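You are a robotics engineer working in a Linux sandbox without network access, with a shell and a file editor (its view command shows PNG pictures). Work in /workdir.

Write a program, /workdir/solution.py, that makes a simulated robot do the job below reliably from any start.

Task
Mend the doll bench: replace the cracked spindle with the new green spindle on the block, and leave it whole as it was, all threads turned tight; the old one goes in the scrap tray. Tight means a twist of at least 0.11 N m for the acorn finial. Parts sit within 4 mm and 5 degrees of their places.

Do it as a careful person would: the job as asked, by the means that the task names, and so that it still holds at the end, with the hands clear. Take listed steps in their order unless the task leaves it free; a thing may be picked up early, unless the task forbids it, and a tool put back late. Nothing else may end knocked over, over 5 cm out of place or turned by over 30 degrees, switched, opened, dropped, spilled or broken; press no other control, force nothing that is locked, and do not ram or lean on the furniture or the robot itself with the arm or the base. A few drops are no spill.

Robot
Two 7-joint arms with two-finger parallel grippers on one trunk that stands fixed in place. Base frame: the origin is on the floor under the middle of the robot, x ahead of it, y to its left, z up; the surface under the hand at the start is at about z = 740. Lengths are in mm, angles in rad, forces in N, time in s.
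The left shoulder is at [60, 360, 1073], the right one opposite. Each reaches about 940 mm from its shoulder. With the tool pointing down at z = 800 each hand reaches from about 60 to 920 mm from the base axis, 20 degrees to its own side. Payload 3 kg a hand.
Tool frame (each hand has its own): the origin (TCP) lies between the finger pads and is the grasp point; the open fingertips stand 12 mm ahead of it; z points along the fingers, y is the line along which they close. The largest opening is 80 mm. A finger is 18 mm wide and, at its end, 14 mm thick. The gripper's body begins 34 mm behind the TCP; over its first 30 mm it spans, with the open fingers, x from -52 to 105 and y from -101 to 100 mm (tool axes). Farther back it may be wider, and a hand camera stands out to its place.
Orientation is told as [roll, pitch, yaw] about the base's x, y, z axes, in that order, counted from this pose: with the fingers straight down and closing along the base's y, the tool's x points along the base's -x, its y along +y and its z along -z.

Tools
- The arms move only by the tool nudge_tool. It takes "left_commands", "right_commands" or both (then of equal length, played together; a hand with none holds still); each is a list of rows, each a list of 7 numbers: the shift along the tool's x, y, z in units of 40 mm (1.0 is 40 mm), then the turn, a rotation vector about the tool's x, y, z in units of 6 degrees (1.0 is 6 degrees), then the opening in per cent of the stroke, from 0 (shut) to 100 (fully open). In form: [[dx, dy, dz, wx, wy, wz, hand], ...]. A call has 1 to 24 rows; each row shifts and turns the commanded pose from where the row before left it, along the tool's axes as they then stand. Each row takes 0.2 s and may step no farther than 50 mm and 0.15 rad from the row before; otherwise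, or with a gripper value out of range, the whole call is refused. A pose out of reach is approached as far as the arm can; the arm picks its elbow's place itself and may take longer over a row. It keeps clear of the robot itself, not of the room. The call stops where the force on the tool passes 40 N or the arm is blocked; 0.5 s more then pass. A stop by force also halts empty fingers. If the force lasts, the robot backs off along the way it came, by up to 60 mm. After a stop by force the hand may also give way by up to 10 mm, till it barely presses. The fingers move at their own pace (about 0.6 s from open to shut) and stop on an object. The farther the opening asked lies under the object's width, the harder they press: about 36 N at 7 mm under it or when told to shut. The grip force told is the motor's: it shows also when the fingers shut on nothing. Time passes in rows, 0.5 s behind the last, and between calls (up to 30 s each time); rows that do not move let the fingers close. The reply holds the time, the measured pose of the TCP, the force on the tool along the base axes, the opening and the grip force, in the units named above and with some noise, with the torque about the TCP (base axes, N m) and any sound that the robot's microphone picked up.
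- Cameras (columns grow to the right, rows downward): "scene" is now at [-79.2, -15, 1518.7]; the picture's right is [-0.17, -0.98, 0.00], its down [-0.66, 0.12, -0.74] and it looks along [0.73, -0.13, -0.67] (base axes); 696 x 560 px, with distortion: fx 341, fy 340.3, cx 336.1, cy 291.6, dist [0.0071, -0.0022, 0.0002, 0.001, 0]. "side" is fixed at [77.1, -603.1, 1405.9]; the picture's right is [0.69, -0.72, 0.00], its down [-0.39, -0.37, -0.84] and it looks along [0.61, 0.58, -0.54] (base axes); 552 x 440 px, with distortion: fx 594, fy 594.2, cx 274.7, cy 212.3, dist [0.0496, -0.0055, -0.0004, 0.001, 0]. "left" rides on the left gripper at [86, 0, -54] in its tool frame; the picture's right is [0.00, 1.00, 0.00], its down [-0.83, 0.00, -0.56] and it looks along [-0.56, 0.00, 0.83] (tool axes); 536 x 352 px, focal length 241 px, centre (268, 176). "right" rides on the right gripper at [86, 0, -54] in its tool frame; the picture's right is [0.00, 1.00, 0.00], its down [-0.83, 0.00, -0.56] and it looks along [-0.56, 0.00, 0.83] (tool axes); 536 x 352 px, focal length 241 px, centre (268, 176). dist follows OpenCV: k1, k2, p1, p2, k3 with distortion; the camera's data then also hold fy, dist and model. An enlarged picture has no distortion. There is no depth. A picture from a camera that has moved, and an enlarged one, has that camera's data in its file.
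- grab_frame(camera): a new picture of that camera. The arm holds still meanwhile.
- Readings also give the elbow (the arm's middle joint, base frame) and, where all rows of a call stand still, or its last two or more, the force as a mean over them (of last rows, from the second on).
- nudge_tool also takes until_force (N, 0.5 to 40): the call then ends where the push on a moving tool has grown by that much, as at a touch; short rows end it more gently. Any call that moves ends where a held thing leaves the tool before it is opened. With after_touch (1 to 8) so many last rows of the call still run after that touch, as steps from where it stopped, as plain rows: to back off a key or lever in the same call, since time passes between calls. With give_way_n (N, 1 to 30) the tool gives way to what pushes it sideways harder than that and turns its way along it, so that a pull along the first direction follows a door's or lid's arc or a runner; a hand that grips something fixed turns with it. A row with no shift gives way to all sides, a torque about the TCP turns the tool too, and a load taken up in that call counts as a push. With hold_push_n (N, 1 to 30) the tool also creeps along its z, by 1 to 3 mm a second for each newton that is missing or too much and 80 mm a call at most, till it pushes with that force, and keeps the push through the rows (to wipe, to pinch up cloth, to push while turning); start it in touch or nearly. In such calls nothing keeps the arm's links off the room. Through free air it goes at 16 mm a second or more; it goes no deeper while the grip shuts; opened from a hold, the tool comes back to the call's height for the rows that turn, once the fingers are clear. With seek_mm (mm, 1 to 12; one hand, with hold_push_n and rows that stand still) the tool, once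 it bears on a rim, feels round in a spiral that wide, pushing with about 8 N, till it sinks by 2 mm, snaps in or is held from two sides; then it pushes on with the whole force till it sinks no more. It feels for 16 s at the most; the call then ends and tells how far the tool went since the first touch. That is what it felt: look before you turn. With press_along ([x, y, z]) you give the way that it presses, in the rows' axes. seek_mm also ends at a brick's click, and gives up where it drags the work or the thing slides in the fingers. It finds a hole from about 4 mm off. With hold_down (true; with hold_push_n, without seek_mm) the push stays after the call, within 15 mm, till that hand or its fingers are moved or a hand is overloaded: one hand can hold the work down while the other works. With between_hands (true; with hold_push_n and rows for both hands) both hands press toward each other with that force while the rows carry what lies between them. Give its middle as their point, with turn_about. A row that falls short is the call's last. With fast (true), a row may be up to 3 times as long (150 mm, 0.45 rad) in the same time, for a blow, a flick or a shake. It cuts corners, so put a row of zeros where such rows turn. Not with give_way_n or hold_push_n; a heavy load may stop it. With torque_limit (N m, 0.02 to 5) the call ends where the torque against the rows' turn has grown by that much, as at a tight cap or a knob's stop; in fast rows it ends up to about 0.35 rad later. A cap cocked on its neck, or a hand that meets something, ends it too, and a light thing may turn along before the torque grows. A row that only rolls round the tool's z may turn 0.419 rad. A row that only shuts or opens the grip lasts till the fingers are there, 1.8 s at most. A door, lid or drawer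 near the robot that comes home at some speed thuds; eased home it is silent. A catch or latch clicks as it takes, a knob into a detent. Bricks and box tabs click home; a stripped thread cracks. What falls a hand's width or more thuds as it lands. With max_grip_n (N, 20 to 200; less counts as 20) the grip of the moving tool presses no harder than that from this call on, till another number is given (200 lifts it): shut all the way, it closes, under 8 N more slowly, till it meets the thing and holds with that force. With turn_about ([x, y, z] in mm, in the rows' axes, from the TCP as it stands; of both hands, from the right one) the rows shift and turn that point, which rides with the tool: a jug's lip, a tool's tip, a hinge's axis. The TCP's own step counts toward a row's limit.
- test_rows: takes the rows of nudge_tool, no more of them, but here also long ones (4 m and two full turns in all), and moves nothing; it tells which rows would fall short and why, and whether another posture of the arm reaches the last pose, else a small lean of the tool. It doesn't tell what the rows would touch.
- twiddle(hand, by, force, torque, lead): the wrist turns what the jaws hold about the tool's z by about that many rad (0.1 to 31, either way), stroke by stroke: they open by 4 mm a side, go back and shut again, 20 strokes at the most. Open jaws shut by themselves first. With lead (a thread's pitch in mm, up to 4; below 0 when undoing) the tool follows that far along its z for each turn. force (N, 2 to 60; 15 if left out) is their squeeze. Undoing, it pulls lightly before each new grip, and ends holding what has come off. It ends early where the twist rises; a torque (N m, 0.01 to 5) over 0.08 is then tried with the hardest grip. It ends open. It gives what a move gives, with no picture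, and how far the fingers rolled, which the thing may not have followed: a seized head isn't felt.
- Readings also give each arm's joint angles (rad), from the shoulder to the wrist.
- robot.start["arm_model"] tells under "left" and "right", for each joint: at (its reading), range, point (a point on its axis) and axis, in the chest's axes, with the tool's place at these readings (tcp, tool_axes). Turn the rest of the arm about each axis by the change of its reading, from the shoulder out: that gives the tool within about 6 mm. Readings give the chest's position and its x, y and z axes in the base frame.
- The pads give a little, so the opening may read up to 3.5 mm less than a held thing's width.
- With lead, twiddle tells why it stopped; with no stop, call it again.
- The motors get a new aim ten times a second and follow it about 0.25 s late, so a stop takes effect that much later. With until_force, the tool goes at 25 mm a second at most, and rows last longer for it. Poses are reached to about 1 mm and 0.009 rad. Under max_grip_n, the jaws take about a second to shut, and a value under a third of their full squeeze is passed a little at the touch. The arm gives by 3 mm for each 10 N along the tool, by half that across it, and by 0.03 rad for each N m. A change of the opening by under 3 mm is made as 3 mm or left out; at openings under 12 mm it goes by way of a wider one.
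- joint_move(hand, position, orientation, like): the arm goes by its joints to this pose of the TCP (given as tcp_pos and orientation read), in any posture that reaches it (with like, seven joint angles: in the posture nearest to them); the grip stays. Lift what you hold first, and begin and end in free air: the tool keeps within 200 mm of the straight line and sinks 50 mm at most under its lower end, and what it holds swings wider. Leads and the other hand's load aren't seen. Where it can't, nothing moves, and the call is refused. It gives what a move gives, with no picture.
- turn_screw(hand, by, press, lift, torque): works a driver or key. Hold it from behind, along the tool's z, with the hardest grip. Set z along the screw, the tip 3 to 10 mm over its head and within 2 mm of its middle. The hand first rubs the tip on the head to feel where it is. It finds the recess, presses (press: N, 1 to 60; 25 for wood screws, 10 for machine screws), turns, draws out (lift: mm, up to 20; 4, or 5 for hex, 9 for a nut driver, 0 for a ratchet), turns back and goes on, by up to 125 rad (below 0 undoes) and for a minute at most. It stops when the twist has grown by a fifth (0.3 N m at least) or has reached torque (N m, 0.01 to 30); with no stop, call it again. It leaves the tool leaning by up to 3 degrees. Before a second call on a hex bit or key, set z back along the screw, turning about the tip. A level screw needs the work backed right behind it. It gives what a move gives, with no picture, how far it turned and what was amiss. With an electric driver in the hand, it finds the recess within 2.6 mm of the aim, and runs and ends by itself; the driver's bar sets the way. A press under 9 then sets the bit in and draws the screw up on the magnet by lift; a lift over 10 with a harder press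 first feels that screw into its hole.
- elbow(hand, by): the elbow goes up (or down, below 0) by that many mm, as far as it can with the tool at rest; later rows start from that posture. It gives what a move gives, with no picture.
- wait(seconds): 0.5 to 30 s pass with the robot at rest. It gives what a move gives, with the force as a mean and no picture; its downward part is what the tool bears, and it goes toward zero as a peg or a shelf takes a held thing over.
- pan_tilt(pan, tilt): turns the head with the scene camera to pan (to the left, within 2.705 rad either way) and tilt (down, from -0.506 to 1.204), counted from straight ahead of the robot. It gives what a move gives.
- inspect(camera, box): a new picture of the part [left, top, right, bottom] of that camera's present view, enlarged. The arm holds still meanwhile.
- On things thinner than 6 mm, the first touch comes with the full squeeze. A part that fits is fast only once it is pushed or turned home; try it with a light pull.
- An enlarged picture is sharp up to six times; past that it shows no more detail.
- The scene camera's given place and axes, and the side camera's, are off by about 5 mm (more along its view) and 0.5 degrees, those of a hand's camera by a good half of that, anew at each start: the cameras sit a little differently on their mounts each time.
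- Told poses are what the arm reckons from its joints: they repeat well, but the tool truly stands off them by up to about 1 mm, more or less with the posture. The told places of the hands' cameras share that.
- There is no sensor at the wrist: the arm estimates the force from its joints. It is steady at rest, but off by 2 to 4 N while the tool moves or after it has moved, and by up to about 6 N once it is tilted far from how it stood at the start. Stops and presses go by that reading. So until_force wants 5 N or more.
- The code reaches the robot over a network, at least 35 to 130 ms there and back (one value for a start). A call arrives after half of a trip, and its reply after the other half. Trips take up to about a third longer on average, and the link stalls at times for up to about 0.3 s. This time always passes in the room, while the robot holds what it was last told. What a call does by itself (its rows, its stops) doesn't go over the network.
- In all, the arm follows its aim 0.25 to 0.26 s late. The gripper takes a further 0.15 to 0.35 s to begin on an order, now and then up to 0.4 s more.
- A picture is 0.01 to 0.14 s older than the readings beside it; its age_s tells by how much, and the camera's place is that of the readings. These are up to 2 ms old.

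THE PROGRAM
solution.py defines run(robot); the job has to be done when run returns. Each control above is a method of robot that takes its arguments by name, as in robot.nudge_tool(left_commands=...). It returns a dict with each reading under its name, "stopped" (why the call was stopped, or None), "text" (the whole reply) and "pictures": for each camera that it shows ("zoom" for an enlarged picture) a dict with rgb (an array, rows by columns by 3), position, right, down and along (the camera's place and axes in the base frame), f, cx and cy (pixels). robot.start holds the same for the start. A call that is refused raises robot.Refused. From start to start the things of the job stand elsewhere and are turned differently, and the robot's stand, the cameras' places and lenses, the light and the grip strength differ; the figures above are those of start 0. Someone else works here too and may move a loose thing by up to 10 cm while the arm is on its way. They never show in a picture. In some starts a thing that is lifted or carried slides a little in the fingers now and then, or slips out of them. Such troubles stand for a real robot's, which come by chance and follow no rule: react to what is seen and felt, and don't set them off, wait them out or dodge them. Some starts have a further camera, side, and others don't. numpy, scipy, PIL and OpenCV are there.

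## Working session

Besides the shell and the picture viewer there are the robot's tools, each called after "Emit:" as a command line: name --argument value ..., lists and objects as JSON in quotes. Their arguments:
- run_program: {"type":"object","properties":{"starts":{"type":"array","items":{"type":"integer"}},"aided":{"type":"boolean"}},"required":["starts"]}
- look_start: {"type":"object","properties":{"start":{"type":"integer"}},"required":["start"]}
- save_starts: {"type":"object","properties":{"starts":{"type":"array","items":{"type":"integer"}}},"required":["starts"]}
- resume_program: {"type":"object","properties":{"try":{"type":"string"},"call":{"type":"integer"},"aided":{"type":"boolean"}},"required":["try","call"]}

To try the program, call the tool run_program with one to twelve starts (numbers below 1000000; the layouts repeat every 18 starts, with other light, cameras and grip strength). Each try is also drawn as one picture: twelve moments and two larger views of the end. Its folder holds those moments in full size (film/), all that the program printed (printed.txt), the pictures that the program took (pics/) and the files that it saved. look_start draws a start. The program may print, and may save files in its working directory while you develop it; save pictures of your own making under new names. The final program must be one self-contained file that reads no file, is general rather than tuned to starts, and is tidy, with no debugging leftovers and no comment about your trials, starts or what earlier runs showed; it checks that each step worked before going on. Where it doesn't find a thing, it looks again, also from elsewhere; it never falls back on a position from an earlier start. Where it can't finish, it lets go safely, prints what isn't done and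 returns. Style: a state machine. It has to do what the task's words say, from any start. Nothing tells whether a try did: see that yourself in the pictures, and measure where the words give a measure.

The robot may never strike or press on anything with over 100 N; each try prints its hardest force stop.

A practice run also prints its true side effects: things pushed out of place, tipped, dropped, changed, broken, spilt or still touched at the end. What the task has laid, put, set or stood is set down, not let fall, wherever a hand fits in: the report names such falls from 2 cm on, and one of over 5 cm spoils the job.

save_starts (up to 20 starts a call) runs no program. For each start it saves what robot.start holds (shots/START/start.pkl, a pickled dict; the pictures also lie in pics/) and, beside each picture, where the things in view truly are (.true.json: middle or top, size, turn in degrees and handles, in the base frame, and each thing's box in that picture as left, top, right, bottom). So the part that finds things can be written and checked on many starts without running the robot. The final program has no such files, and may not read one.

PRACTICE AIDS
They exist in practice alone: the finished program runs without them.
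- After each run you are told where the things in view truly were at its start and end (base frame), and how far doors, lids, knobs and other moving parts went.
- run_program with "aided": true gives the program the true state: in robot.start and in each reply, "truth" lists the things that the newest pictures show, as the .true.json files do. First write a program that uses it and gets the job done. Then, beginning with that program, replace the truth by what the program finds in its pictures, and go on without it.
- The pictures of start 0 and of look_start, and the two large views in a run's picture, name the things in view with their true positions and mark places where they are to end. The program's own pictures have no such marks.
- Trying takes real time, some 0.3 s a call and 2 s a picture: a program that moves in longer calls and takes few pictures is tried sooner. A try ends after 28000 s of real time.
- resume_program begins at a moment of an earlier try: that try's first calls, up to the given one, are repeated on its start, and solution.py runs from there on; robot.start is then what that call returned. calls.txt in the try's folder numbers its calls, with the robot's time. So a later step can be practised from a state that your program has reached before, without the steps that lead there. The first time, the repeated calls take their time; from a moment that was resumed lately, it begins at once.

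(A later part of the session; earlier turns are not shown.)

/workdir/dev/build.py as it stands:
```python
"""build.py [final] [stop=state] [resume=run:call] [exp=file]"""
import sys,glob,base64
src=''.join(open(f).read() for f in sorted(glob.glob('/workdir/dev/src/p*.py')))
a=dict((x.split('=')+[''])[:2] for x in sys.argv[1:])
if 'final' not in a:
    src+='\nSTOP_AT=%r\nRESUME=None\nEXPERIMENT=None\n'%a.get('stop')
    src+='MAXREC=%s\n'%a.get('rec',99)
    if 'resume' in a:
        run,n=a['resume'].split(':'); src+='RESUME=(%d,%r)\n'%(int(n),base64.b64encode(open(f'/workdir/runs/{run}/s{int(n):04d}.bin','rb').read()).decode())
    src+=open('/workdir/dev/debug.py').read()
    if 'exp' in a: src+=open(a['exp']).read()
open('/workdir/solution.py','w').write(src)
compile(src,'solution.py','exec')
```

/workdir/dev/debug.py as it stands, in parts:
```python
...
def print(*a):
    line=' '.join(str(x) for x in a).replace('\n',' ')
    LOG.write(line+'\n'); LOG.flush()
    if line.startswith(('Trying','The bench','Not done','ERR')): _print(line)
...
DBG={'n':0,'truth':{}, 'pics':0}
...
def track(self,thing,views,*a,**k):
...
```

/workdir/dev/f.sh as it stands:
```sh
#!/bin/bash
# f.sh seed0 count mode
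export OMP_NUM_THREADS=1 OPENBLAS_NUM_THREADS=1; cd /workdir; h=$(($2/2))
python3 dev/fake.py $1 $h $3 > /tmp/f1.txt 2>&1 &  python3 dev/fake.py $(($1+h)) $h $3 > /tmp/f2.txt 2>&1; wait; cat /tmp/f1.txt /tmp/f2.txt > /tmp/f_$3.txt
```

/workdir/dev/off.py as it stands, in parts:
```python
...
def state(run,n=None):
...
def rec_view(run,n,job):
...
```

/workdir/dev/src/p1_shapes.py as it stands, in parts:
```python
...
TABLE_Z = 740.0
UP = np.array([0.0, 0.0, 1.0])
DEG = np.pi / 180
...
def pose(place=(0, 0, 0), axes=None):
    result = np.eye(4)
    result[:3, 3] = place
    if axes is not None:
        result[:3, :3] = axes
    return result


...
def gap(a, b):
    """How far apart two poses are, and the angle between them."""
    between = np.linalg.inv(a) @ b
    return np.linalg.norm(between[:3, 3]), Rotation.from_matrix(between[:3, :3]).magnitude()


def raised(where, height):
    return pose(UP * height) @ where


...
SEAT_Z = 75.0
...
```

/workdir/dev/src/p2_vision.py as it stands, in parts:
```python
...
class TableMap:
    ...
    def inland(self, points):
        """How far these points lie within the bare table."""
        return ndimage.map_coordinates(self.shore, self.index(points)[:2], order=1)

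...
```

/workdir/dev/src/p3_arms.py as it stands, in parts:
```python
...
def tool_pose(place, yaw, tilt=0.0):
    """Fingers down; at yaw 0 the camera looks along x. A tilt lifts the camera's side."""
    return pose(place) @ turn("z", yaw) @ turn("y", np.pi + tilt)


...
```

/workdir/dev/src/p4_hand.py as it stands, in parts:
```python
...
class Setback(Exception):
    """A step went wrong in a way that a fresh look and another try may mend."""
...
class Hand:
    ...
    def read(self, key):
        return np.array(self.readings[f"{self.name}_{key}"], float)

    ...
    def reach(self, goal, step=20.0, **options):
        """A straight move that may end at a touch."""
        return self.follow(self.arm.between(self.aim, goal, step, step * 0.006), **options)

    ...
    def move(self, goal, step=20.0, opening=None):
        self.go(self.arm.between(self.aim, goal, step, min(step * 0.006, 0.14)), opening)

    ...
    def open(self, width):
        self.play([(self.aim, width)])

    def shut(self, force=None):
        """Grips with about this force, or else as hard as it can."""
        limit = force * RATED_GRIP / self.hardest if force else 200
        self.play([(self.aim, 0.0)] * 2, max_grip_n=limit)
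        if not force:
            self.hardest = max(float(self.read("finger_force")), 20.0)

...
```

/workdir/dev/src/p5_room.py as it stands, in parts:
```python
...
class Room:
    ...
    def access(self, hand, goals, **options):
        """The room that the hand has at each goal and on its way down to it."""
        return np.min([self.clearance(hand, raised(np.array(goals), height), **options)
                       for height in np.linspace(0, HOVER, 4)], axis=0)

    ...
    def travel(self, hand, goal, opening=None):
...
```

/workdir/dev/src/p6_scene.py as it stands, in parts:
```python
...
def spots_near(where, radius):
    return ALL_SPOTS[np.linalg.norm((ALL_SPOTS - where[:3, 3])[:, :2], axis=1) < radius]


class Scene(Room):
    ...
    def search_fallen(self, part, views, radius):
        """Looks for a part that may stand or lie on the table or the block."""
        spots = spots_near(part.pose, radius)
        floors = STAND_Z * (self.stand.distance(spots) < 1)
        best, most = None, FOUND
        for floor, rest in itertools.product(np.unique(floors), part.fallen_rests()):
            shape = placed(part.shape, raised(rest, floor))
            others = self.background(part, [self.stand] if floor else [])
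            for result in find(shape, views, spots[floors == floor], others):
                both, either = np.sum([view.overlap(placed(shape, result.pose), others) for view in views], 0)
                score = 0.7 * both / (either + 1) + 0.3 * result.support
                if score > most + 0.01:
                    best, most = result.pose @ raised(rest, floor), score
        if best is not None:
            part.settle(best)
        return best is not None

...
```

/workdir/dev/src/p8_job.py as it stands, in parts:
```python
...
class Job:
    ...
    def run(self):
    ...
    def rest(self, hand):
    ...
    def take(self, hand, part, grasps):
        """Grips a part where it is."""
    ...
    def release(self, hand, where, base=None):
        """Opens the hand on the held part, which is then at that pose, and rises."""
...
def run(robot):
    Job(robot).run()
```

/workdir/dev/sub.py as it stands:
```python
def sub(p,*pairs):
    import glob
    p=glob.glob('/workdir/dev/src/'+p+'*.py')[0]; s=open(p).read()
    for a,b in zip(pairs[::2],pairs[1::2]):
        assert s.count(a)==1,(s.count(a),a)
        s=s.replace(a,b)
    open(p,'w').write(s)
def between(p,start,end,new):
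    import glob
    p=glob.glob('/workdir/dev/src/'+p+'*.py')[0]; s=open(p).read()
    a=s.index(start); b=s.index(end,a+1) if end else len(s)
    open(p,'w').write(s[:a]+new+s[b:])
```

```bash
cd /workdir; cat > dev/ev.sh <<'E'
#!/bin/bash
grep -E '^==|ODD|fallen|Trying|leant|blocked' /workdir/runs/$1/log.txt | sed -E 's/ +/ /g; s/([0-9]\.[0-9])[0-9]+/\1/g; s/ after call//; s/ cpu.*//; s/ t=.*//; s/Trying to [^:]*:/!!/; s/ok=True \[[^]]*\]//; s/\. / /g; s/held=//; s/believed //' | cut -c1-110 | awk '/^==/{printf "\n%s",$0; k=0; next} k++<4{printf " |%s",$0}' | head -${N:-50}; echo
E
chmod +x dev/ev.sh; dev/ev.sh 055_start1026
```

```text
== build 483
== check_fit 504
== build 506 |ODD forced drop ('finial', 'build') [ 551.4 -256 986.4] |!! dropped.
== recover 513 | ODD finial False [ 551 -256 755.] truth acorn finial [720,-501,756] 126/0 | fallen finial ok=False [0, 0, 0, 0, 0, 0, 0, 0, 0, 0, 0, 0, 0, 0, 0, 0, 0, 0] [ 551.4 -256 740 ] up [0 0 1.] | fallen-seat finial ok=False [ 551.4 -256 740 ] up [0 0 1.] | fallen finial ok=False [56, 41, 37, 38, 42, 44, 42, 43, 38, 0, 0, 0, 0, 0, 0, 0, 0, 0] [ 551.4 -256 740 ] up 
== retrieve 575 |!! neither hand can get at the finial.
== make_room 581
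== recover 581
== retrieve 588 |!! neither hand can get at the finial.
== make_room 590
== recover 590 | fallen finial ok=False [24, 24, 26, 23, 32, 27, 23, 26, 33] [1040.3 55.5 740 ] up [-0 -0 1.] | fallen-seat finial ok=False [1040.3 55.5 740 ] up [-0 -0 1.] | fallen finial ok=False [38, 40, 38, 44, 55, 42, 42, 40, 42, 0, 0, 0, 0, 0, 0, 0, 0, 0] [1040.3 55.5 740 ] up  | fallen finial ok=False [25, 23, 27, 33, 32, 34, 28, 20, 25] [1040.3 55.5 740 ] up [-0 -0 1.]
== retrieve 632 |!! neither hand can get at the finial.
== make_room 634
== recover 634 | fallen finial ok=False [31, 24, 21, 24, 31, 28, 32, 25, 34] [1043.1 54.4 740 ] up [-0 -0 1.] | fallen-seat finial ok=False [1043.1 54.4 740 ] up [-0 -0 1.] | fallen finial ok=False [39, 39, 38, 44, 42, 45, 48, 43, 42, 0, 0, 0, 0, 0, 0, 0, 0, 0] [1043.1 54.4 740 ] up  | fallen finial ok=False [26, 24, 27, 30, 30, 34, 32, 20, 23] [1043.1 54.4 740 ] up [-0 -0 1.]
== retrieve 680 |!! neither hand can get at the finial.
== make_room 682
== recover 682 | fallen finial ok=False [18, 19, 23, 21, 27, 27, 25, 22, 28] [1043.1 54.7 740 ] up [-0 -0 1.] | fallen-seat finial ok=False [1043.1 54.7 740 ] up [-0 -0 1.] | fallen finial ok=False [37, 40, 39, 43, 42, 44, 44, 42, 39, 0, 0, 0, 0, 0, 0, 0, 0, 0] [1043.1 54.7 740 ] up  | fallen finial ok=False [24, 23, 27, 31, 31, 38, 34, 18, 25] [1043.1 54.7 740 ] up [-0 -0 1.]
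== retrieve 726 |!! neither hand can get at the finial.
== make_room 728
== recover 728 | fallen finial ok=False [23, 24, 22, 28, 31, 27, 24, 25, 33] [1041.6 54.7 740 ] up [-0 -0 1.] | fallen-seat finial ok=False [1041.6 54.7 740 ] up [-0 -0 1.] | fallen finial ok=False [43, 40, 43, 42, 48, 43, 47, 43, 42, 0, 0, 0, 0, 0, 0, 0, 0, 0] [1041.6 54.7 740 ] up  | fallen finial ok=False [23, 23, 27, 24, 32, 37, 27, 31, 18] [1041.6 54.7 740 ] up [-0 -0 1.]
== retrieve 775 |!! neither hand can get at the finial.
== make_room 777
== recover 777
== retrieve 785 |!! neither hand can get at the finial.
== make_room 787
== recover 787 | fallen finial ok=False [24, 22, 28, 20, 28, 24, 23, 24, 16] [1038.8 54.5 740 ] up [-0 -0 1.] | fallen-seat finial ok=False [1038.8 54.5 740 ] up [-0 -0 1.] | fallen finial ok=False [39, 41, 42, 43, 43, 42, 44, 43, 38, 0, 0, 0, 0, 0, 0, 0, 0, 0] [1038.8 54.5 740 ] up  | fallen finial ok=False [28, 25, 27, 27, 27, 35, 27, 28, 26] [1038.8 54.5 740 ] up [-0 -0 1.]
== retrieve 830 |!! neither hand can get at the finial.
== make_room 832
== recover 832 | fallen finial ok=False [22, 20, 32, 27, 25, 23, 23, 22, 22] [1040.0 55.4 740 ] up [-0 -0 1.] | fallen-seat finial ok=False [1040.0 55.4 740 ] up [-0 -0 1.] | fallen finial ok=False [39, 41, 40, 43, 42, 45, 43, 46, 41, 0, 0, 0, 0, 0, 0, 0, 0, 0] [1040.0 55.4 740 ] up  | fallen finial ok=False [34, 22, 27, 26, 27, 35, 34, 24, 25] [1040.0 55.4 740 ] up [-0 -0 1.]
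== retrieve 874 |!! neither hand can get at the finial.
== make_room 876
== recover 876 | fallen finial ok=False [21, 17, 19, 16, 25, 19, 26, 24, 17] [1041.9 54.7 740 ] up [-0 -0 1.] | fallen-seat finial ok=False [1041.9 54.7 740 ] up [-0 -0 1.] | fallen finial ok=False [42, 42, 43, 43, 47, 44, 47, 44, 40, 0, 0, 0, 0, 0, 0, 0, 0, 0] [1041.9 54.7 740 ] up  | fallen finial ok=False [37, 24, 27, 25, 28, 34, 33, 20, 25] [1041.9 54.7 740 ] up [-0 -0 1.]
== retrieve 921 |!! neither hand can get at the finial.
== make_room 923
== recover 923 | fallen finial ok=False [22, 20, 17, 28, 26, 16, 22, 22, 16] [1039.7 54.1 740 ] up [-0 -0 1.] | fallen-seat finial ok=False [1039.7 54.1 740 ] up [-0 -0 1.] | fallen finial ok=False [42, 42, 40, 40, 47, 43, 44, 40, 39, 0, 0, 0, 0, 0, 0, 0, 0, 0] [1039.7 54.1 740 ] up  | fallen finial ok=False [24, 24, 27, 26, 30, 31, 23, 28, 26] [1039.7 54.1 740 ] up [-0 -0 1.]
== retrieve 972 |!! neither hand can get at the finial.
== make_room 974
== recover 974
== retrieve 982 |!! neither hand can get at the finial.
== make_room 985
== recover 985 | fallen finial ok=False [23, 20, 30, 27, 27, 17, 22, 22, 15] [1038.9 53.9 740 ] up [-0 -0 1.] | fallen-seat finial ok=False [1038.9 53.9 740 ] up [-0 -0 1.] | fallen finial ok=False [39, 40, 37, 45, 47, 43, 48, 45, 42, 0, 0, 0, 0, 0, 0, 0, 0, 0] [1038.9 53.9 740 ] up  | fallen finial ok=False [23, 24, 28, 30, 30, 35, 30, 31, 26] [1038.9 53.9 740 ] up [-0 -0 1.]
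== retrieve 1032 |!! neither hand can get at the finial.
== make_room 1034
== recover 1034 | fallen finial ok=False [23, 21, 30, 27, 25, 18, 23, 25, 17] [1037.8 54.6 740 ] up [-0 -0 1.] | fallen-seat finial ok=False [1037.8 54.6 740 ] up [-0 -0 1.] | fallen finial ok=False [39, 42, 40, 43, 42, 43, 48, 43, 43, 0, 0, 0, 0, 0, 0, 0, 0, 0] [1037.8 54.6 740 ] up  | fallen finial ok=False [31, 25, 27, 26, 32, 38, 28, 28, 24] [1037.8 54.6 740 ] up [-0 -0 1.]
== retrieve 1079 |!! neither hand can get at the finial.
== make_room 1082
== recover 1082
```

```bash
cd /workdir; cat > /tmp/e.py <<'E'
exec(open('/workdir/dev/sub.py').read())
sub('p6','''        spots = spots_near(part.pose, radius)
''','''        spots = spots_near(part.pose, radius)
        spots = spots[self.map.inland(spots) > 0]
''')
E
python3 /tmp/e.py; cat > dev/x7.py <<'E'

_fit_part=Job.fit_part
PLACES=[((20,130,45),np.pi/2*3,50),((-30,-55,SEAT_Z+40),np.pi,0)]
def fit_part(self,part,seat):
    if part not in self.scene.finials or id(part) in DBG: return _fit_part(self,part,seat)
    DBG[id(part)]=1; hand=self.worker; p,yaw,tilt=PLACES.pop(0); self.rest(self.holder)
    goals=[self.bench.pose@tool_pose(p,a*DEG,tilt*DEG) for a in range(0,360,10)]
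    room=self.scene.access(hand,goals,opening=37); print('ODD room',room.max()); g=goals[int(room.argmax())]
    self.scene.travel(hand,raised(g,60)); hand.move(g); hand.open(37); hand.move(raised(g,60)); hand.shut()
    print('ODD forced drop',hand.pose[:3,3]); raise Setback('dropped')
Job.fit_part=fit_part
def EXPERIMENT(job):
    job.run()
E
python3 dev/build.py resume=055_start1026:506 exp=dev/x7.py stop=tighten rec=9
```

```text
(no output)
```

Emit:
resume_program --try "runs/055_start1026" --call 506 --aided true

```text
start 1026: the program ran to its end; ended at 1068 s after 159 calls; force stops 1, the hardest at 53 N; side effects: none; picture: runs/056_start1026/film.png
truly, at the start (base frame, mm): doll bench seat middle [657.0, -183.0, 841.0], turned -39.0 degrees; green spindle middle [638.0, -126.0, 857.0], turned -39.0 degrees; green spindle middle [665.0, -147.0, 857.0], turned -39.0 degrees; green spindle middle [636.0, -427.0, 806.0], turned -113.0 degrees; green spindle middle [717.0, -190.0, 857.0], turned -39.0 degrees; spindle rail middle [678.0, -158.0, 907.0], turned -39.0 degrees; yellow crest board middle [678.0, -158.0, 933.0], turned -39.0 degrees; acorn finial middle [610.0, -103.0, 946.0], turned -39.0 degrees; acorn finial middle [746.0, -214.0, 946.0], turned -39.0 degrees; cracked spindle middle [691.0, -169.0, 857.0], turned -39.0 degrees; doll scrap top [668.0, 129.0, 744.0], turned -57.0 degrees; block middle [625.0, -452.0, 752.0], turned -113.0 degrees; scrap tray middle [668.0, 129.0, 756.0], turned -57.0 degrees
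truly, at the end (base frame, mm): doll bench seat middle [638.0, -186.0, 841.0], turned 179.0 degrees; green spindle middle [689.0, -219.0, 857.0], turned 179.0 degrees; green spindle middle [655.0, -219.0, 857.0], turned 180.0 degrees; green spindle middle [621.0, -218.0, 857.0], turned -141.0 degrees; green spindle middle [587.0, -218.0, 857.0], turned 178.0 degrees; spindle rail middle [638.0, -219.0, 907.0], turned 179.0 degrees; yellow crest board middle [638.0, -219.0, 933.0], turned 179.0 degrees; acorn finial middle [726.0, -220.0, 952.0], turned -80.0 degrees; acorn finial middle [550.0, -217.0, 952.0], turned 83.0 degrees; cracked spindle middle [668.0, 133.0, 750.0], turned 29.0 degrees; doll scrap top [668.0, 129.0, 744.0], turned -57.0 degrees; scrap tray middle [668.0, 129.0, 756.0], turned -57.0 degrees; leaflet middle [915.0, -72.0, 873.0], turned -95.0 degrees; block middle [625.0, -452.0, 752.0], turned -113.0 degrees
Trying to fit the new spindle, the rail, the crest board and the finials: dropped.
Trying to fit the new spindle, the rail, the crest board and the finials: the right hand was stopped: stopped in row 4 (right hand): the force on the tool passed its limit at 53 N (the readings are from after the stop); the commanded pose is now the measured one.
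```

```bash
cd /workdir; sed -i 's/s\/ok=True \\\[\[^]\]\*\\\]\/\//s\/(ok=[A-Za-z]*) \\[[^].]*\\]\/\\1\//' dev/ev.sh; N=22 dev/ev.sh 056_start1026 | cut -c1-330
```

```text
== build 506 |ODD room 24.2 |ODD forced drop [ 617.2 -346.9 844.7] |!! dropped.
== recover 530 | ODD finial False [ 617 -347 755.] truth acorn finial [512,-401,751] -115/110 | fallen finial ok=True [ 495.9 -399.3 756.2 ] up [ 0.9 -0.0 -0.3]
== retrieve 551
== recover 580 | fallen finial ok=True [ 520.1 -441.1 740 ] up [-0 0 1.]
== retrieve 598
== build 598
== check_fit 616
== build 618 |ODD room -10.3 |!! the right hand was stopped: stopped in row 4 (right hand): the force on the tool passed its limit at 53 N (
== recover 634
== build 642
== check_fit 663
== build 665
== tighten 665
```

```bash
cd /workdir; sed -i 's/^PLACES=.*/PLACES=[((-30,-45,SEAT_Z+30),np.pi,0)]/; s/tilt\*DEG) for a in range(0,360,10)\]/t*DEG) for a in range(0,360,10) for t in (0,15,-15,25)]/' dev/x7.py; python3 dev/build.py resume=056_start1026:618 exp=dev/x7.py rec=9
```

```text
(no output)
```

Emit:
resume_program --try "runs/056_start1026" --call 618 --aided true

```text
start 1026: the program ran to its end; ended at 1348 s after 156 calls; force stops 1, the hardest at 58 N; side effects: none; picture: runs/057_start1026/film.png
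truly, at the start (base frame, mm): doll bench seat middle [657.0, -183.0, 841.0], turned -39.0 degrees; green spindle middle [638.0, -126.0, 857.0], turned -39.0 degrees; green spindle middle [665.0, -147.0, 857.0], turned -39.0 degrees; green spindle middle [636.0, -427.0, 806.0], turned -113.0 degrees; green spindle middle [717.0, -190.0, 857.0], turned -39.0 degrees; spindle rail middle [678.0, -158.0, 907.0], turned -39.0 degrees; yellow crest board middle [678.0, -158.0, 933.0], turned -39.0 degrees; acorn finial middle [610.0, -103.0, 946.0], turned -39.0 degrees; acorn finial middle [746.0, -214.0, 946.0], turned -39.0 degrees; cracked spindle middle [691.0, -169.0, 857.0], turned -39.0 degrees; doll scrap top [668.0, 129.0, 744.0], turned -57.0 degrees; block middle [625.0, -452.0, 752.0], turned -113.0 degrees; scrap tray middle [668.0, 129.0, 756.0], turned -57.0 degrees
truly, at the end (base frame, mm): doll bench seat middle [658.0, -181.0, 841.0], turned -39.0 degrees; green spindle middle [639.0, -124.0, 857.0], turned -39.0 degrees; green spindle middle [665.0, -145.0, 857.0], turned -38.0 degrees; green spindle middle [691.0, -166.0, 857.0], turned 0.0 degrees; green spindle middle [718.0, -188.0, 857.0], turned -40.0 degrees; spindle rail middle [678.0, -156.0, 907.0], turned -39.0 degrees; yellow crest board middle [678.0, -156.0, 933.0], turned -39.0 degrees; acorn finial middle [610.0, -100.0, 946.0], turned 48.0 degrees; acorn finial middle [747.0, -211.0, 946.0], turned -151.0 degrees; cracked spindle middle [668.0, 133.0, 750.0], turned 29.0 degrees; doll scrap top [668.0, 129.0, 744.0], turned -57.0 degrees
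Trying to fit the new spindle, the rail, the crest board and the finials: the right hand was stopped: stopped in row 4 (right hand): the force on the tool passed its limit at 58 N (the readings are from after the stop); the commanded pose is now the measured one.
The bench is mended.
```

```bash
cd /workdir; N=22 dev/ev.sh 057_start1026 | cut -c1-430
```

```text
== build 618 |ODD room -4.9 |!! the right hand was stopped: stopped in row 4 (right hand): the force on the tool passed its limit at 58 N (
== recover 633
== build 640
== check_fit 659
== build 661
== tighten 661
== inspect 747
== turn_back 755
== leave 771
```

```bash
cd /workdir; cat > dev/x7.py <<'E'

_fit_part=Job.fit_part
def fit_part(self,part,seat):
    if part not in self.scene.finials or id(part) in DBG: return _fit_part(self,part,seat)
    DBG[id(part)]=1; hand=self.worker; self.rest(self.holder); sc=self.scene
    w=pose((520,20,TABLE_Z)); g=w@np.linalg.inv(hand.grip)
    g=tool_pose(g[:3,3],0); sc.travel(hand,raised(g,30)); hand.reach(g,5); self.release(hand,w); self.rest(hand)
    hand=self.holder; self.take(hand,part,[tool_pose(UP*19,a*DEG,-28*DEG) for a in range(0,360,10)]); hand.move(raised(hand.aim,30))
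    goals=[self.bench.pose@tool_pose((-30,-45,SEAT_Z+26),a*DEG,t*DEG) for a in range(0,360,10) for t in (-45,-55)]
    room=sc.access(hand,goals,opening=37); print('ODD room',room.max()); g=goals[int(room.argmax())]
    assert room.max()>0
    sc.travel(hand,raised(g,60)); hand.move(g); hand.open(37); hand.move(raised(g,60)); hand.shut()
    print('ODD forced drop',hand.pose[:3,3]); raise Setback('dropped')
Job.fit_part=fit_part
def EXPERIMENT(job):
    job.run()
E
python3 dev/build.py resume=056_start1026:618 exp=dev/x7.py rec=6 stop=tighten
```

```text
(no output)
```

Emit:
resume_program --try "runs/056_start1026" --call 618 --aided true

```text
start 1026: the program ran to its end; ended at 1178 s after 123 calls; force stops 0; side effects: none; picture: runs/058_start1026/film.png
truly, at the start (base frame, mm): doll bench seat middle [657.0, -183.0, 841.0], turned -39.0 degrees; green spindle middle [638.0, -126.0, 857.0], turned -39.0 degrees; green spindle middle [665.0, -147.0, 857.0], turned -39.0 degrees; green spindle middle [636.0, -427.0, 806.0], turned -113.0 degrees; green spindle middle [717.0, -190.0, 857.0], turned -39.0 degrees; spindle rail middle [678.0, -158.0, 907.0], turned -39.0 degrees; yellow crest board middle [678.0, -158.0, 933.0], turned -39.0 degrees; acorn finial middle [610.0, -103.0, 946.0], turned -39.0 degrees; acorn finial middle [746.0, -214.0, 946.0], turned -39.0 degrees; cracked spindle middle [691.0, -169.0, 857.0], turned -39.0 degrees; doll scrap top [668.0, 129.0, 744.0], turned -57.0 degrees; block middle [625.0, -452.0, 752.0], turned -113.0 degrees; scrap tray middle [668.0, 129.0, 756.0], turned -57.0 degrees
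truly, at the end (base frame, mm): doll bench seat middle [638.0, -186.0, 841.0], turned 179.0 degrees; green spindle middle [689.0, -219.0, 857.0], turned 179.0 degrees; green spindle middle [655.0, -218.0, 857.0], turned -180.0 degrees; green spindle middle [621.0, -218.0, 857.0], turned -141.0 degrees; green spindle middle [587.0, -217.0, 857.0], turned 178.0 degrees; spindle rail middle [638.0, -218.0, 907.0], turned 179.0 degrees; yellow crest board middle [638.0, -218.0, 933.0], turned 179.0 degrees; acorn finial middle [726.0, -219.0, 952.0], turned 169.0 degrees; acorn finial middle [550.0, -217.0, 952.0], turned 83.0 degrees; cracked spindle middle [668.0, 133.0, 750.0], turned 29.0 degrees; doll scrap top [668.0, 129.0, 744.0], turned -57.0 degrees; scrap tray middle [668.0, 129.0, 756.0], turned -57.0 degrees; leaflet middle [915.0, -72.0, 873.0], turned -95.0 degrees; block middle [625.0, -452.0, 752.0], turned -113.0 degrees
truly, parts that move: kit box left front ear turns from 90 (shut) to 0 (open) degrees: -0 at the start, -0 to -0 on the way, -0 at the end; kit box inner wall turns from 90 (shut) to 0 (open) degrees: -0 at the start, -0 to -0 on the way, -0 at the end
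Trying to fit the new spindle, the rail, the crest board and the finials: dropped.
```

```bash
cd /workdir; N=22 dev/ev.sh 058_start1026 | cut -c1-430
```

```text
== build 618 |ODD room 3.6 |ODD forced drop [ 668.9 -172.8 901.4] |!! dropped.
== recover 654 | ODD finial False [ 669 -173 755.] truth acorn finial [667,-178,832] 91/0 | fallen finial ok=False [ 668.9 -172.8 740 ] up [0 0 1.] | fallen-seat finial ok=True [ 666.9 -177.8 815 ] up [0 0 1.]
== retrieve 672
== recover 703 | fallen finial ok=True [ 502.9 -399.4 740 ] up [-0 0 1.]
== retrieve 721
== build 721
== check_fit 739
== build 741
== tighten 741
```

```bash
cd /workdir; for d in runs/0[1-5]*_start*; do [ -f $d/log.txt ] && echo "$(basename $d | sed 's/.*start//') $(grep -oE ' g[0-9]+\.' $d/log.txt | tr -d ' g.' | sort -n | tail -1)"; done | sort -n -u | awk '$2>5{printf "%s:%s ",$1,$2}'; echo; awk '/^== tighten/{p=1} /^== inspect/{p=0} p' runs/051_start1027/log.txt | grep -E ' n11 ' | sed -E 's/ q\[[^]]*\]//; s/ +/ /g; s/ \[[^]]*\] e\[[^]]*\]//; s/ nudge//' | cut -c1-190
```

```text
1008:24 1009:36 1010:35 1011:27 1012:29 1013:23 1014:43 1015:27 1016:21 1017:34 1018:27 1019:27 1020:41 1021:36 1022:32 1023:33 1024:25 1025:34 1026:42 1027:23 1028:35 
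 339 r t591 n11 y-145.7 t0.1 F[0.1,1.3,-0.3] Tz-0.02 w30.2 g0.0 
 363 r t674 n11 y32.8 t-0.1 F[0.7,-0.3,-0.2] Tz-0.01 w33.5 g0.1 
 366 r t679 n11 y-33.6 t0.1 F[-0.9,-2.6,0.6] Tz-0.02 w22.5 g22.9 
 368 r t683 n11 y32.8 t-0.1 F[0.0,0.0,-0.2] Tz-0.09 w33.5 g0.0 
 370 r t685 n11 y26.7 t-0.1 F[-1.6,0.5,-0.4] Tz-0.22 w23.0 g23.2 stopped in row 2 (right hand): the torque grew by the amount asked; the commanded pose is now the measured one 
 402 r t787 n11 y-146.9 t-0.3 F[0.8,0.2,0.8] Tz0.0 w34.0 g0.1 
 406 r t793 n11 y-212.9 t0.2 F[0.2,-3.0,-0.6] Tz0.12 w22.5 g23.4 
 408 r t797 n11 y-147.4 t0.2 F[0.7,-0.2,1.2] Tz-0.1 w33.5 g0.1 
 410 r t799 n11 y-157.6 t0.0 F[0.5,-0.5,-0.3] Tz-0.14 w22.2 g23.2 stopped in row 3 (right hand): the torque grew by the amount asked; the commanded pose is now the measured one 
```

```bash
cd /workdir; sed -n '1,/^class TableMap/p' dev/src/p2_vision.py
```

```text
# -------------------------------------------------------------------------------- vision

Fit = namedtuple("Fit", "pose support count")
ON_TABLE = (60, 60, 0, 0, 0, 0.8)       # how far a fit may shift and turn, in the shape's axes
ROUND_ON_TABLE = (60, 60, 0, 0, 0, 0)
CAMERA_PLAY = (3, 3, 4, 0.006, 0.006, 0.006)
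WORKTOP = block((480, 900), (-550, 450), (TABLE_Z - 1, TABLE_Z), PLAIN)
BALL_CORNERS = np.array([c for c in itertools.product((-1, 0, 1), repeat=3) if any(c)], float)
BALL_CORNERS *= 1.15 / np.linalg.norm(BALL_CORNERS, axis=1, keepdims=True)


def ramp(value, low, high):
    return np.clip((value - low) / (high - low), 0, 1).astype(np.float32)


def sample(image, pixels):
    """The image's values at these (x, y) places, 0 outside it."""
    return ndimage.map_coordinates(image, [pixels[..., 1], pixels[..., 0]], order=1)


def told_pose(picture):
    axes = np.column_stack([picture[key] for key in ("right", "down", "along")])
    return pose(picture["position"], axes)


class Camera:
    """A camera, with what is known of how it sits differently from the way it is told."""

    def __init__(self, name, picture, carrier=np.eye(4)):
        self.name = name
        self.mount = np.linalg.inv(carrier) @ told_pose(picture)
        self.focal, self.centre = picture["f"], np.array([picture["cx"], picture["cy"]])
        self.size = np.array(picture["rgb"].shape[1::-1])
        self.error = np.zeros(6)

    def box(self, points, carrier=np.eye(4)):
        """The part of the picture that shows these points."""
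        local = apply(np.linalg.inv(carrier @ self.mount), points)
        pixels = local[:, :2] / np.maximum(local[:, 2:], 10) * self.focal + self.centre
        low = np.clip(pixels.min(0), 0, self.size - 61)
        return [int(x) for x in (*low, *np.clip(pixels.max(0), low + 60, self.size - 1))]


class View:
    """A picture, sorted by colours, with the depth at which the robot's own parts cover it."""

    def __init__(self, camera, picture, fingers, balls):
        self.camera = camera
        self.told = told_pose(picture)
        self.focal = picture["f"]
        self.centre = np.array([picture["cx"], picture["cy"]]) - 0.5
        rgb = picture["rgb"].astype(np.float32)
        self.size = np.array(rgb.shape[1::-1])
        self.cover = np.where(self.draw(fingers)[0] > 0, 0, np.inf)
        for middle, radius in balls:
            depth = apply(np.linalg.inv(self.pose), middle)[2] - radius
            inside = self.draw([Solid(middle + radius * BALL_CORNERS, HIDDEN)])[0] > 0
            self.cover[inside] = np.minimum(self.cover[inside], depth)
        self.cover = ndimage.minimum_filter(self.cover, 5)
        self.masked = self.cover < np.inf

        r, g, b = cv2.split(cv2.GaussianBlur(rgb, (0, 0), 0.6))
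        self.tint = {GREEN: g - r, YELLOW: (r + g) / 2 - b, GREY: b - r, PALE: r - b}
        r, g, b = np.log(r + 8), np.log(g + 8), np.log(b + 8)
        green = ramp(g - np.maximum(r, b), 0.1, 0.26)
        yellow = np.minimum(ramp(np.minimum(r, g) - b, 0.6, 0.9), ramp(r - g, -0.15, -0.05))
        warmth = cv2.GaussianBlur(r - b, (0, 0), 1.0)
        dull = (green + yellow < 0.3) & ~self.masked
        table = dull & (self.draw([WORKTOP])[0] > 0)
        table |= np.sum(table) < 500
        warmth -= np.percentile(warmth[table], 70, method="nearest")
        light = g - np.median(g[table & (abs(warmth) < 0.06)])
        grey = ramp(-warmth, 0.1, 0.26) * ramp(-light, -0.25, -0.05) * (1 - green)
        pale = ramp(warmth, 0.05, 0.17) * (1 - green) * (1 - yellow)
        self.light = light
        self.match = {GREEN: green, YELLOW: yellow, GREY: grey, PALE: pale}
        self.wood = dull & (abs(warmth) + 0.2 * np.maximum(light, 0) < 0.13)

    @property
    def pose(self):
        return self.told @ nudged(self.camera.error)

    def pixels(self, local):
        return local[..., :2] / np.maximum(local[..., 2:], 1.0) * self.focal + self.centre

    def project(self, points):
        return self.pixels(apply(np.linalg.inv(self.pose), points))

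    def lookup(self, image, pixels, outside):
        x, y = np.moveaxis(np.rint(pixels).astype(int), -1, 0)
        inside = (x >= 0) & (y >= 0) & (x < self.size[0]) & (y < self.size[1])
        return np.where(inside, image[y * inside, x * inside], outside)

    def draw(self, solids):
        """An image of the solids' colours, the highest on top, and their rims in camera axes."""
        inverse = np.linalg.inv(self.pose)
        labels = np.zeros(self.size[::-1], np.uint8)
        rims = [None] * len(solids)
        for i in np.argsort([solid.corners[:, 2].max() for solid in solids], kind="stable"):
            local = apply(inverse, solids[i].corners)
            ahead, behind = local[local[:, 2] >= 10], local[local[:, 2] < 10]
            if len(ahead) < 3:
                continue
            share = (ahead[:, None, 2:] - 10) / (ahead[:, None, 2:] - behind[:, 2:])
            cuts = ahead[:, None] + share * (behind - ahead[:, None])
            local = np.vstack([ahead, cuts.reshape(-1, 3)])
            pixels = self.pixels(local).astype(np.float32)
            hull = cv2.convexHull(pixels, returnPoints=False)[:, 0]
            cv2.fillConvexPoly(labels, np.rint(pixels[hull] * 8).astype(np.int32),
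                               solids[i].colour, shift=3)
            rims[i] = local[hull]
        return labels, rims

    def taken_by(self, solids):
        """The pixels on or next to these solids."""
        return ndimage.maximum_filter(self.draw(solids)[0], 5) > 0

    def overlap(self, solids, others):
        """Pixels that both the solids and their patch of colour cover, and that either does."""
        colour = min(solid.colour for solid in solids)
        free = ~self.taken_by(others) & ~self.masked
        drawn, seen = self.draw(solids)[0] == colour, (self.match[colour] > 0.5) & free
        patches, _ = ndimage.label(seen)
        seen = np.isin(patches, patches[drawn & seen])
        seen = ndimage.binary_dilation(seen) & free
        return np.sum(drawn & seen), np.sum(drawn & free | seen) + 0.15 * np.sum(drawn & ~free)

    def outline(self, solids, others):
        """Points on the colour edges that the solids should show, with normals and colours."""
        labels, rims = self.draw(solids + others)
        shown = [(rim, solid.colour) for rim, solid in zip(rims, solids)
                 if rim is not None and solid.colour != HIDDEN]
        if not shown:
            return np.zeros((0, 3)), np.zeros((0, 2)), np.zeros(0, int)
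        starts = np.vstack([rim for rim, _ in shown])
        ends = np.vstack([np.roll(rim, -1, 0) for rim, _ in shown])
        colours = np.concatenate([np.full(len(rim), colour) for rim, colour in shown])
        steps = self.pixels(ends) - self.pixels(starts)
        lengths = np.linalg.norm(steps, axis=1) + 1e-9
        total = np.cumsum(lengths)
        along = np.arange(0.5, total[-1], np.clip(total[-1] / 400, 1.5, 4))
        edge = np.searchsorted(total, along)
        share = (1 - (total[edge] - along) / lengths[edge])[:, None]
        near, far = (1 - share) / starts[edge, 2:], share / ends[edge, 2:]
        points = (starts[edge] * near + ends[edge] * far) / (near + far)
        normals = steps[edge, ::-1] * (1, -1) / lengths[edge, None]
        colours = colours[edge]
        pixels = self.pixels(points)
        inner = self.lookup(labels, pixels - 1.2 * normals, HIDDEN)
        outer = self.lookup(labels, pixels + 2.2 * normals, HIDDEN)
        plain = colours == PLAIN
        keep = (inner == colours) & (outer != colours) & (outer != HIDDEN)
        keep &= ~plain | (outer == GREEN) | (outer == YELLOW)
        keep &= points[:, 2] < self.lookup(self.cover, pixels, 0)
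        normals[plain] *= -1
        return points[keep], normals[keep], np.where(plain, outer, colours)[keep]

    def relief(self, solids, shifts, within):
        """For each shift of the solids, the share of their outline where the brightness changes."""
        points, normals, _ = self.outline(solids, [])
        pixels = self.project(apply(self.pose, points) + shifts[:, None])
        x, y = (self.lookup(ndimage.gaussian_filter(self.light, 1, order), pixels, 0)
                for order in ((0, 1), (1, 0)))
        across = abs(x * normals[:, 0] + y * normals[:, 1]) - abs(x * normals[:, 1] - y * normals[:, 0])
        counted = self.lookup(within & ~self.masked, pixels, False)
        return (ramp(across, 0.005, 0.025) * counted).sum(1) / ((0.7 * counted + 0.3).sum(1) + 1)

    def edges(self, pixels, normals, colours, reach):
        """How far along each normal the picture's edge lies, and how clear it is (0 to 1)."""
        offsets = np.arange(-reach - 3, reach + 3.1, 0.5)
        lines = pixels[:, None] + normals[:, None] * offsets[:, None]
        match, tint = np.zeros((2,) + lines.shape[:2])
        for colour in np.unique(colours):
            rows = colours == colour
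            match[rows] = sample(self.match[colour], lines[rows])
            tint[rows] = sample(self.tint[colour], lines[rows])
        smooth = ndimage.uniform_filter1d(match, 3, axis=1)
        drop = smooth[:, 3:-9] - smooth[:, 9:-3]
        best = np.argmax(drop * (1 - 0.4 * abs(offsets[6:-6]) / reach), axis=1)
        rows = np.arange(len(best))
        window = best[:, None] + np.arange(2, 11)
        slope = np.maximum(-np.gradient(tint, axis=1)[rows[:, None], window], 1e-6) ** 2
        return (slope * offsets[window]).sum(1) / slope.sum(1), ramp(drop[rows, best], 0.2, 0.6)


def fit(shape, start, views, play, others=(), reach=12, calibrate=()):
    """Moves the shape, and the cameras to calibrate, till its outline lies on the pictures'."""
    play = np.concatenate([play] + [CAMERA_PLAY] * len(calibrate)) + 1e-9
    state = np.concatenate([np.zeros(6)] + [camera.error for camera in calibrate])
    reaches = [r for r in (30, 20, 12, 8, 5) if r <= reach] + [3, 3, 3]
    for reach in reaches:
        where = start @ nudged(state[:6])
        slopes, misses, weights = [], [], []
        for view in views:
            points, normals, colours = view.outline(placed(shape, where), list(others))
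            miss, weight = view.edges(view.pixels(points), normals, colours, reach)
            pull = np.column_stack([normals, -(normals * points[:, :2]).sum(1) / points[:, 2]])
            pull *= view.focal / points[:, 2:]
            to_shape = np.linalg.inv(where) @ view.pose
            own_pull = pull @ to_shape[:3, :3].T
            slope = np.zeros((len(points), len(state)))
            slope[:, :6] = np.hstack([own_pull, np.cross(apply(to_shape, points), own_pull)])
            if view.camera in calibrate:
                first = 6 + 6 * calibrate.index(view.camera)
                slope[:, first:first + 6] = -np.hstack([pull, np.cross(points, pull)])
            slopes.append(slope)
            misses.append(miss)
            weights.append(weight)
        slope, miss, weight = np.vstack(slopes) * play, np.hstack(misses), np.hstack(weights)
        left = miss
        for scale in (0.6, 0.4, 0.25, 0.2):
            weighed = slope.T * weight / (1 + (left / (scale * reach)) ** 2) / 2
            step = np.linalg.solve(weighed @ slope + np.eye(len(state)), weighed @ miss - state / play)
            left = miss - slope @ step
        state += step * play
        for i, camera in enumerate(calibrate):
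            camera.error = state[6 + 6 * i:12 + 6 * i].copy()
    agree = weight * (abs(left) < 1.5)
    leverage = np.column_stack([np.ones(len(left)), abs(slope[:, :6][:, play[:6] > 10])])
    support = np.min(agree @ leverage / (leverage.sum(0) + 1e-9))
    return Fit(start @ nudged(state[:6]), float(support), len(left))


def candidates(shape, views, spots, others, count=6):
    """The likeliest poses of a shape on these spots of the table."""
    solids = [solid for solid in shape if solid.colour < PLAIN]
    random = np.random.default_rng(0)
    core, colours = [], []
    for solid in solids:
        number = int(np.clip(np.ptp(solid.corners, axis=0).max() / 8, 2, 20))
        core.append(random.dirichlet(np.full(len(solid.corners), 2 / len(solid.corners)), number)
                    @ solid.corners)
        colours += [solid.colour] * number
    core, colours = np.vstack(core), np.array(colours)
    corners = np.vstack([solid.corners for solid in solids])
    low, high = corners.min(0) - 16, corners.max(0) + 16
    shares = [(x, y, 0.5) for x in np.linspace(0, 1, 5) for y in np.linspace(0, 1, 5)
              if {x, y} & {0, 1}]
    halo = low + np.array(shares) * (high - low)
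    anchor = core[np.argmin(np.linalg.norm(core[:, :2], axis=1))]

    maps = []
    for view in views:
        unseen = view.taken_by(others) | view.masked
        match = {c: ndimage.maximum_filter(view.match[c], 3) for c in set(colours)}
        match[0] = np.maximum.reduce(list(match.values()))
        maps.append({c: np.where(unseen, np.nan, image) for c, image in match.items()})

    def shows(points, colour):
        values = np.array([view.lookup(match[colour], view.project(points), np.nan)
                           for view, match in zip(views, maps)])
        axes = (0,) + tuple(range(2, values.ndim))
        return np.nansum(values, axes) / (np.isfinite(values).sum(axes) + 0.1 * values[0, 0].size)

    if len(spots):
        spots = spots[shows(spots + anchor * UP, 0) > 0.45]
    if not len(spots):
        return []
    size = np.ptp(corners[:, :2], axis=0).max()
    yaws = np.arange(0, 360, 6 if size > 50 else 360) * DEG
    scores = np.zeros((len(spots), len(yaws)))
    for k, yaw in enumerate(yaws):
        for colour in set(colours):
            points = apply(turn("z", yaw), core[colours == colour])
            scores[:, k] += shows(spots[:, None] + points, colour) / len(set(colours))
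        scores[:, k] -= 0.7 * shows(spots[:, None] + apply(turn("z", yaw), halo), 0)
    found = []
    while len(found) < count and scores.max() > 0.2:
        i, k = np.unravel_index(scores.argmax(), scores.shape)
        found.append(pose(spots[i]) @ turn("z", yaws[k]))
        close = np.linalg.norm(spots - spots[i], axis=1) < 25
        scores[np.ix_(close, abs(wrapped(yaws - yaws[k])) < 0.5)] = 0
    return found


def find(shape, views, spots, others):
    """Fits of a shape to whatever looks like it on these spots of the table."""
    fits = [fit(shape, guess, views, ON_TABLE, others, reach=8)
            for guess in candidates(shape, views, spots, others)]
    return [result for result in fits if result.count >= 15]


class TableMap:
```

```bash
cd /workdir; cat > /tmp/t.py <<'E'
exec(open('/workdir/dev/off.py').read())
_fit=fit
def fit(*a,**k):
    global R; R=_fit(*a,**k); return R
for run in [os.path.basename(r) for r in sorted(glob.glob('/workdir/runs/0[345][1579]_start10*')) if r[-13:-10] in('039','041','045','051')]:
    log=open(f'/workdir/runs/{run}/log.txt').read().split('\n')
    at=lambda s:[int(l.split()[4]) for l in log if l.startswith('== '+s)]
    job=state(run,at('turn_bench')[0]); sc=job.scene; poses=[t.pose for t in sc.things]; errs={h.name:h.camera.error for h in job.hands}; errs[None]=sc.head_camera.error
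    n=at('study')[0]; vs=[]
    for k in (n-2,n-1,n):
        v,_,r=rec_view(run,k,job); v.camera.error=errs[r['hand']]; vs.append(v)
    for t,p in zip(sc.things,poses): t.pose=p
    out=f"{run[-4:]} new {sc.track(sc.new,vs,8)} s{R.support:.2f} n{R.count}"
    if at('build'):
        v,_,r=rec_view(run,at('build')[0],job); P=sc.tray.pose; ok=sc.track(sc.tray,[v])
        out+=f" | tray {ok} s{R.support:.2f} n{R.count} moved {gap(P,sc.tray.pose)[0]:.0f} err {[(sc.tray.pose[:2,3]-t['centre'][:2]).round() for t in r['truth'] or [] if t['name']=='scrap tray']}"
    print(out)
E
python3 /tmp/t.py; awk 'length>100{print FILENAME":"FNR": "$0}' dev/src/*.py | sed 's/dev.src.//; s/_[a-z]*.py//'
```

```text
1012 new True s0.94 n72
1013 new True s0.82 n75 | tray True s0.98 n221 moved 6 err [array([ 0., -0.])]
1014 new True s0.57 n75 | tray True s0.98 n219 moved 5 err [array([-1., -1.])]
1015 new True s0.67 n76 | tray True s0.97 n220 moved 6 err [array([ 1., -0.])]
1016 new True s0.76 n90 | tray True s1.00 n336 moved 6 err [array([-0., -0.])]
1017 new True s0.53 n76 | tray True s0.99 n333 moved 7 err [array([0., 0.])]
1018 new True s0.71 n68 | tray True s0.99 n334 moved 4 err [array([-1.,  1.])]
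1019 new True s0.64 n79 | tray False s0.48 n323 moved 0 err [array([-2., -6.])]
1020 new True s0.69 n76 | tray True s0.99 n332 moved 5 err [array([0., 0.])]
1021 new True s0.89 n142 | tray True s0.42 n316 moved 0 err [array([1., 1.])]
1022 new True s0.89 n82 | tray True s0.99 n333 moved 5 err [array([ 0., -1.])]
1023 new True s0.65 n77 | tray True s0.54 n315 moved 0 err [array([1., 0.])]
1024 new True s0.84 n65 | tray True s0.99 n332 moved 5 err [array([ 0., -0.])]
1025 new True s0.63 n74 | tray True s0.99 n326 moved 4 err [array([-0.,  0.])]
1026 new True s0.89 n79
1027 new True s0.92 n81 | tray True s1.00 n306 moved 4 err [array([0., 1.])]
1028 new True s0.85 n86 | tray True s0.96 n336 moved 7 err [array([-1.,  0.])]
p2:166:         across = abs(x * normals[:, 0] + y * normals[:, 1]) - abs(x * normals[:, 1] - y * normals[:, 0])
p2:215:             step = np.linalg.solve(weighed @ slope + np.eye(len(state)), weighed @ miss - state / play)
p2:329:         things = ndimage.map_coordinates(self.distances, self.index(points), order=1, mode="nearest")
p2:330:         return np.minimum.reduce([things, points[..., 1] - self.walls[0], self.walls[1] - points[..., 1]])
p3:64:             step[:, :3, :3] = Rotation.from_rotvec(np.outer(joints[:, i] - self.at[i], axis)).as_matrix()
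p4:59:                 rows.append(np.round([*step[:3, 3] / 40, *turning / 6, self.opening / 0.8], 7).tolist())
p4:108:         """Poses from the start on that turn the hand about its own line, anticlockwise from above."""
p4:116:         return self.play([(where, self.opening)] * 3, hold_push_n=force, press_along=along, **options)
p5:37:         return self.shape + [solid for part in self.riders for solid in placed(part.shape, part.rest)]
p5:73:         return [tool_pose(UP * self.grip_z, a * DEG) for a in range(0, 360, 10 if self.round else 180)]
p6:35:         return [thing for thing in self.standing() if isinstance(thing, Part) and thing.base is None]
p6:50:             picture = call("inspect", camera=camera.name, box=camera.box(at, hand.pose))["pictures"]["zoom"]
p6:55:         balls = [ball for other in self.hands if other is not hand for ball in zip(*other.balls_now())]
p6:104:                 both, either = np.sum([view.overlap(placed(shape, result.pose), others) for view in views], 0)
p6:116:         tops = [(view.draw(placed([SEAT_TOP], bench))[0] > 0) & ~view.taken_by(others) for view in views]
p6:170:             result = fit(part.shape, start, [view], (1, 0.3, 8, 0, 0.1, 0), self.background(part), 20)
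p7:37:     tips = [(SPINDLE_LENGTH / 2 - length * np.sin(lean), 0, length * np.cos(lean) + 4 * np.sin(lean))
p7:39:     return [Laying(spindle, [middle @ tool_pose(tip, np.pi * (side > 0), side * tilt) @ pose(-10 * UP)
p7:109:             room = self.scene.access(hand, [top.pose @ grasp], opening=opening, skip=[top], alone=True)
p7:122:                 goals.append(pose(apply(now, BENCH_MIDDLE) + shift) @ turn("z", yaw) @ pose(-BENCH_MIDDLE))
p7:140:             demand(scene.new.distance(moved([(x, 0, 100) for x in (-88, 0, 88)], goals)).min(1), 70, 150)
p7:143:         for step in (hold_poses(np.eye(4), self.pull_spot)[3], *hold_poses(np.eye(4), self.thread_spot)[1::2]):
p7:172:         return (np.array([pose((*spot, TABLE_Z)) for spot in spots])[:, None] @ turns).reshape(-1, 4, 4)
p7:208:         options = {"opening": part.opening(next_grasp), "skip": [part], "slack": 0.25, "laden": False}
p7:218:             totals = np.where(room > 5, costs[batch] + 20 * short_of(room, 22) + 150 * twist, np.inf)
p7:226:         return np.minimum(*(self.scene.clearance(hand, [laying.arc[end] for laying in layings], 24, touch,
p7:246:         """The grasps on a lying spindle with which this hand has most room at the tray, and that room."""
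p7:248:         return [grasp for grasp, room in zip(LYING_GRASPS, rooms) if room > max(rooms) - 5], max(rooms)
p7:259:         middles = middles[np.linalg.norm((middles[:, :3, 3] - giver.arm.shoulder)[:, :2], axis=1) < 760]
p8:235:         lift = 6 * all(finial.base is self.bench and not unscrewed(finial) for finial in scene.finials)
p8:275:         for index in scene.by_room(hand, part.pose @ grasps, costs, opening=opening, skip=[part])[:12]:
p8:322:         ways = [*ways, *((hand, grasps) for grasps in choices for hand in (self.worker, self.holder))]
p8:390:         """Lays the spindle down; a hanging one is stood on its foot and tipped between the fingers."""
p8:415:         yaws = inward(part) if part in scene.finials else np.arange(0, 360, 10 if part.round else 360) * DEG
p8:494:         self.approach(self.worker, finial, [tool_pose(UP * 17, yaw) for yaw in inward(finial)], 33.6)
p8:495:         grips = np.array([self.bench.pose @ finial.seat @ tool_pose(UP * 17, yaw) for yaw in (0, np.pi)])
p8:567:         for goal in sorted((g for g in goals if g is not None), key=hand.arm.unwound_yaw, reverse=True):
p8:572:                 and scene.track(scene.tray, self.views, 8) and scene.track(scene.new, self.views, 8)):
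```

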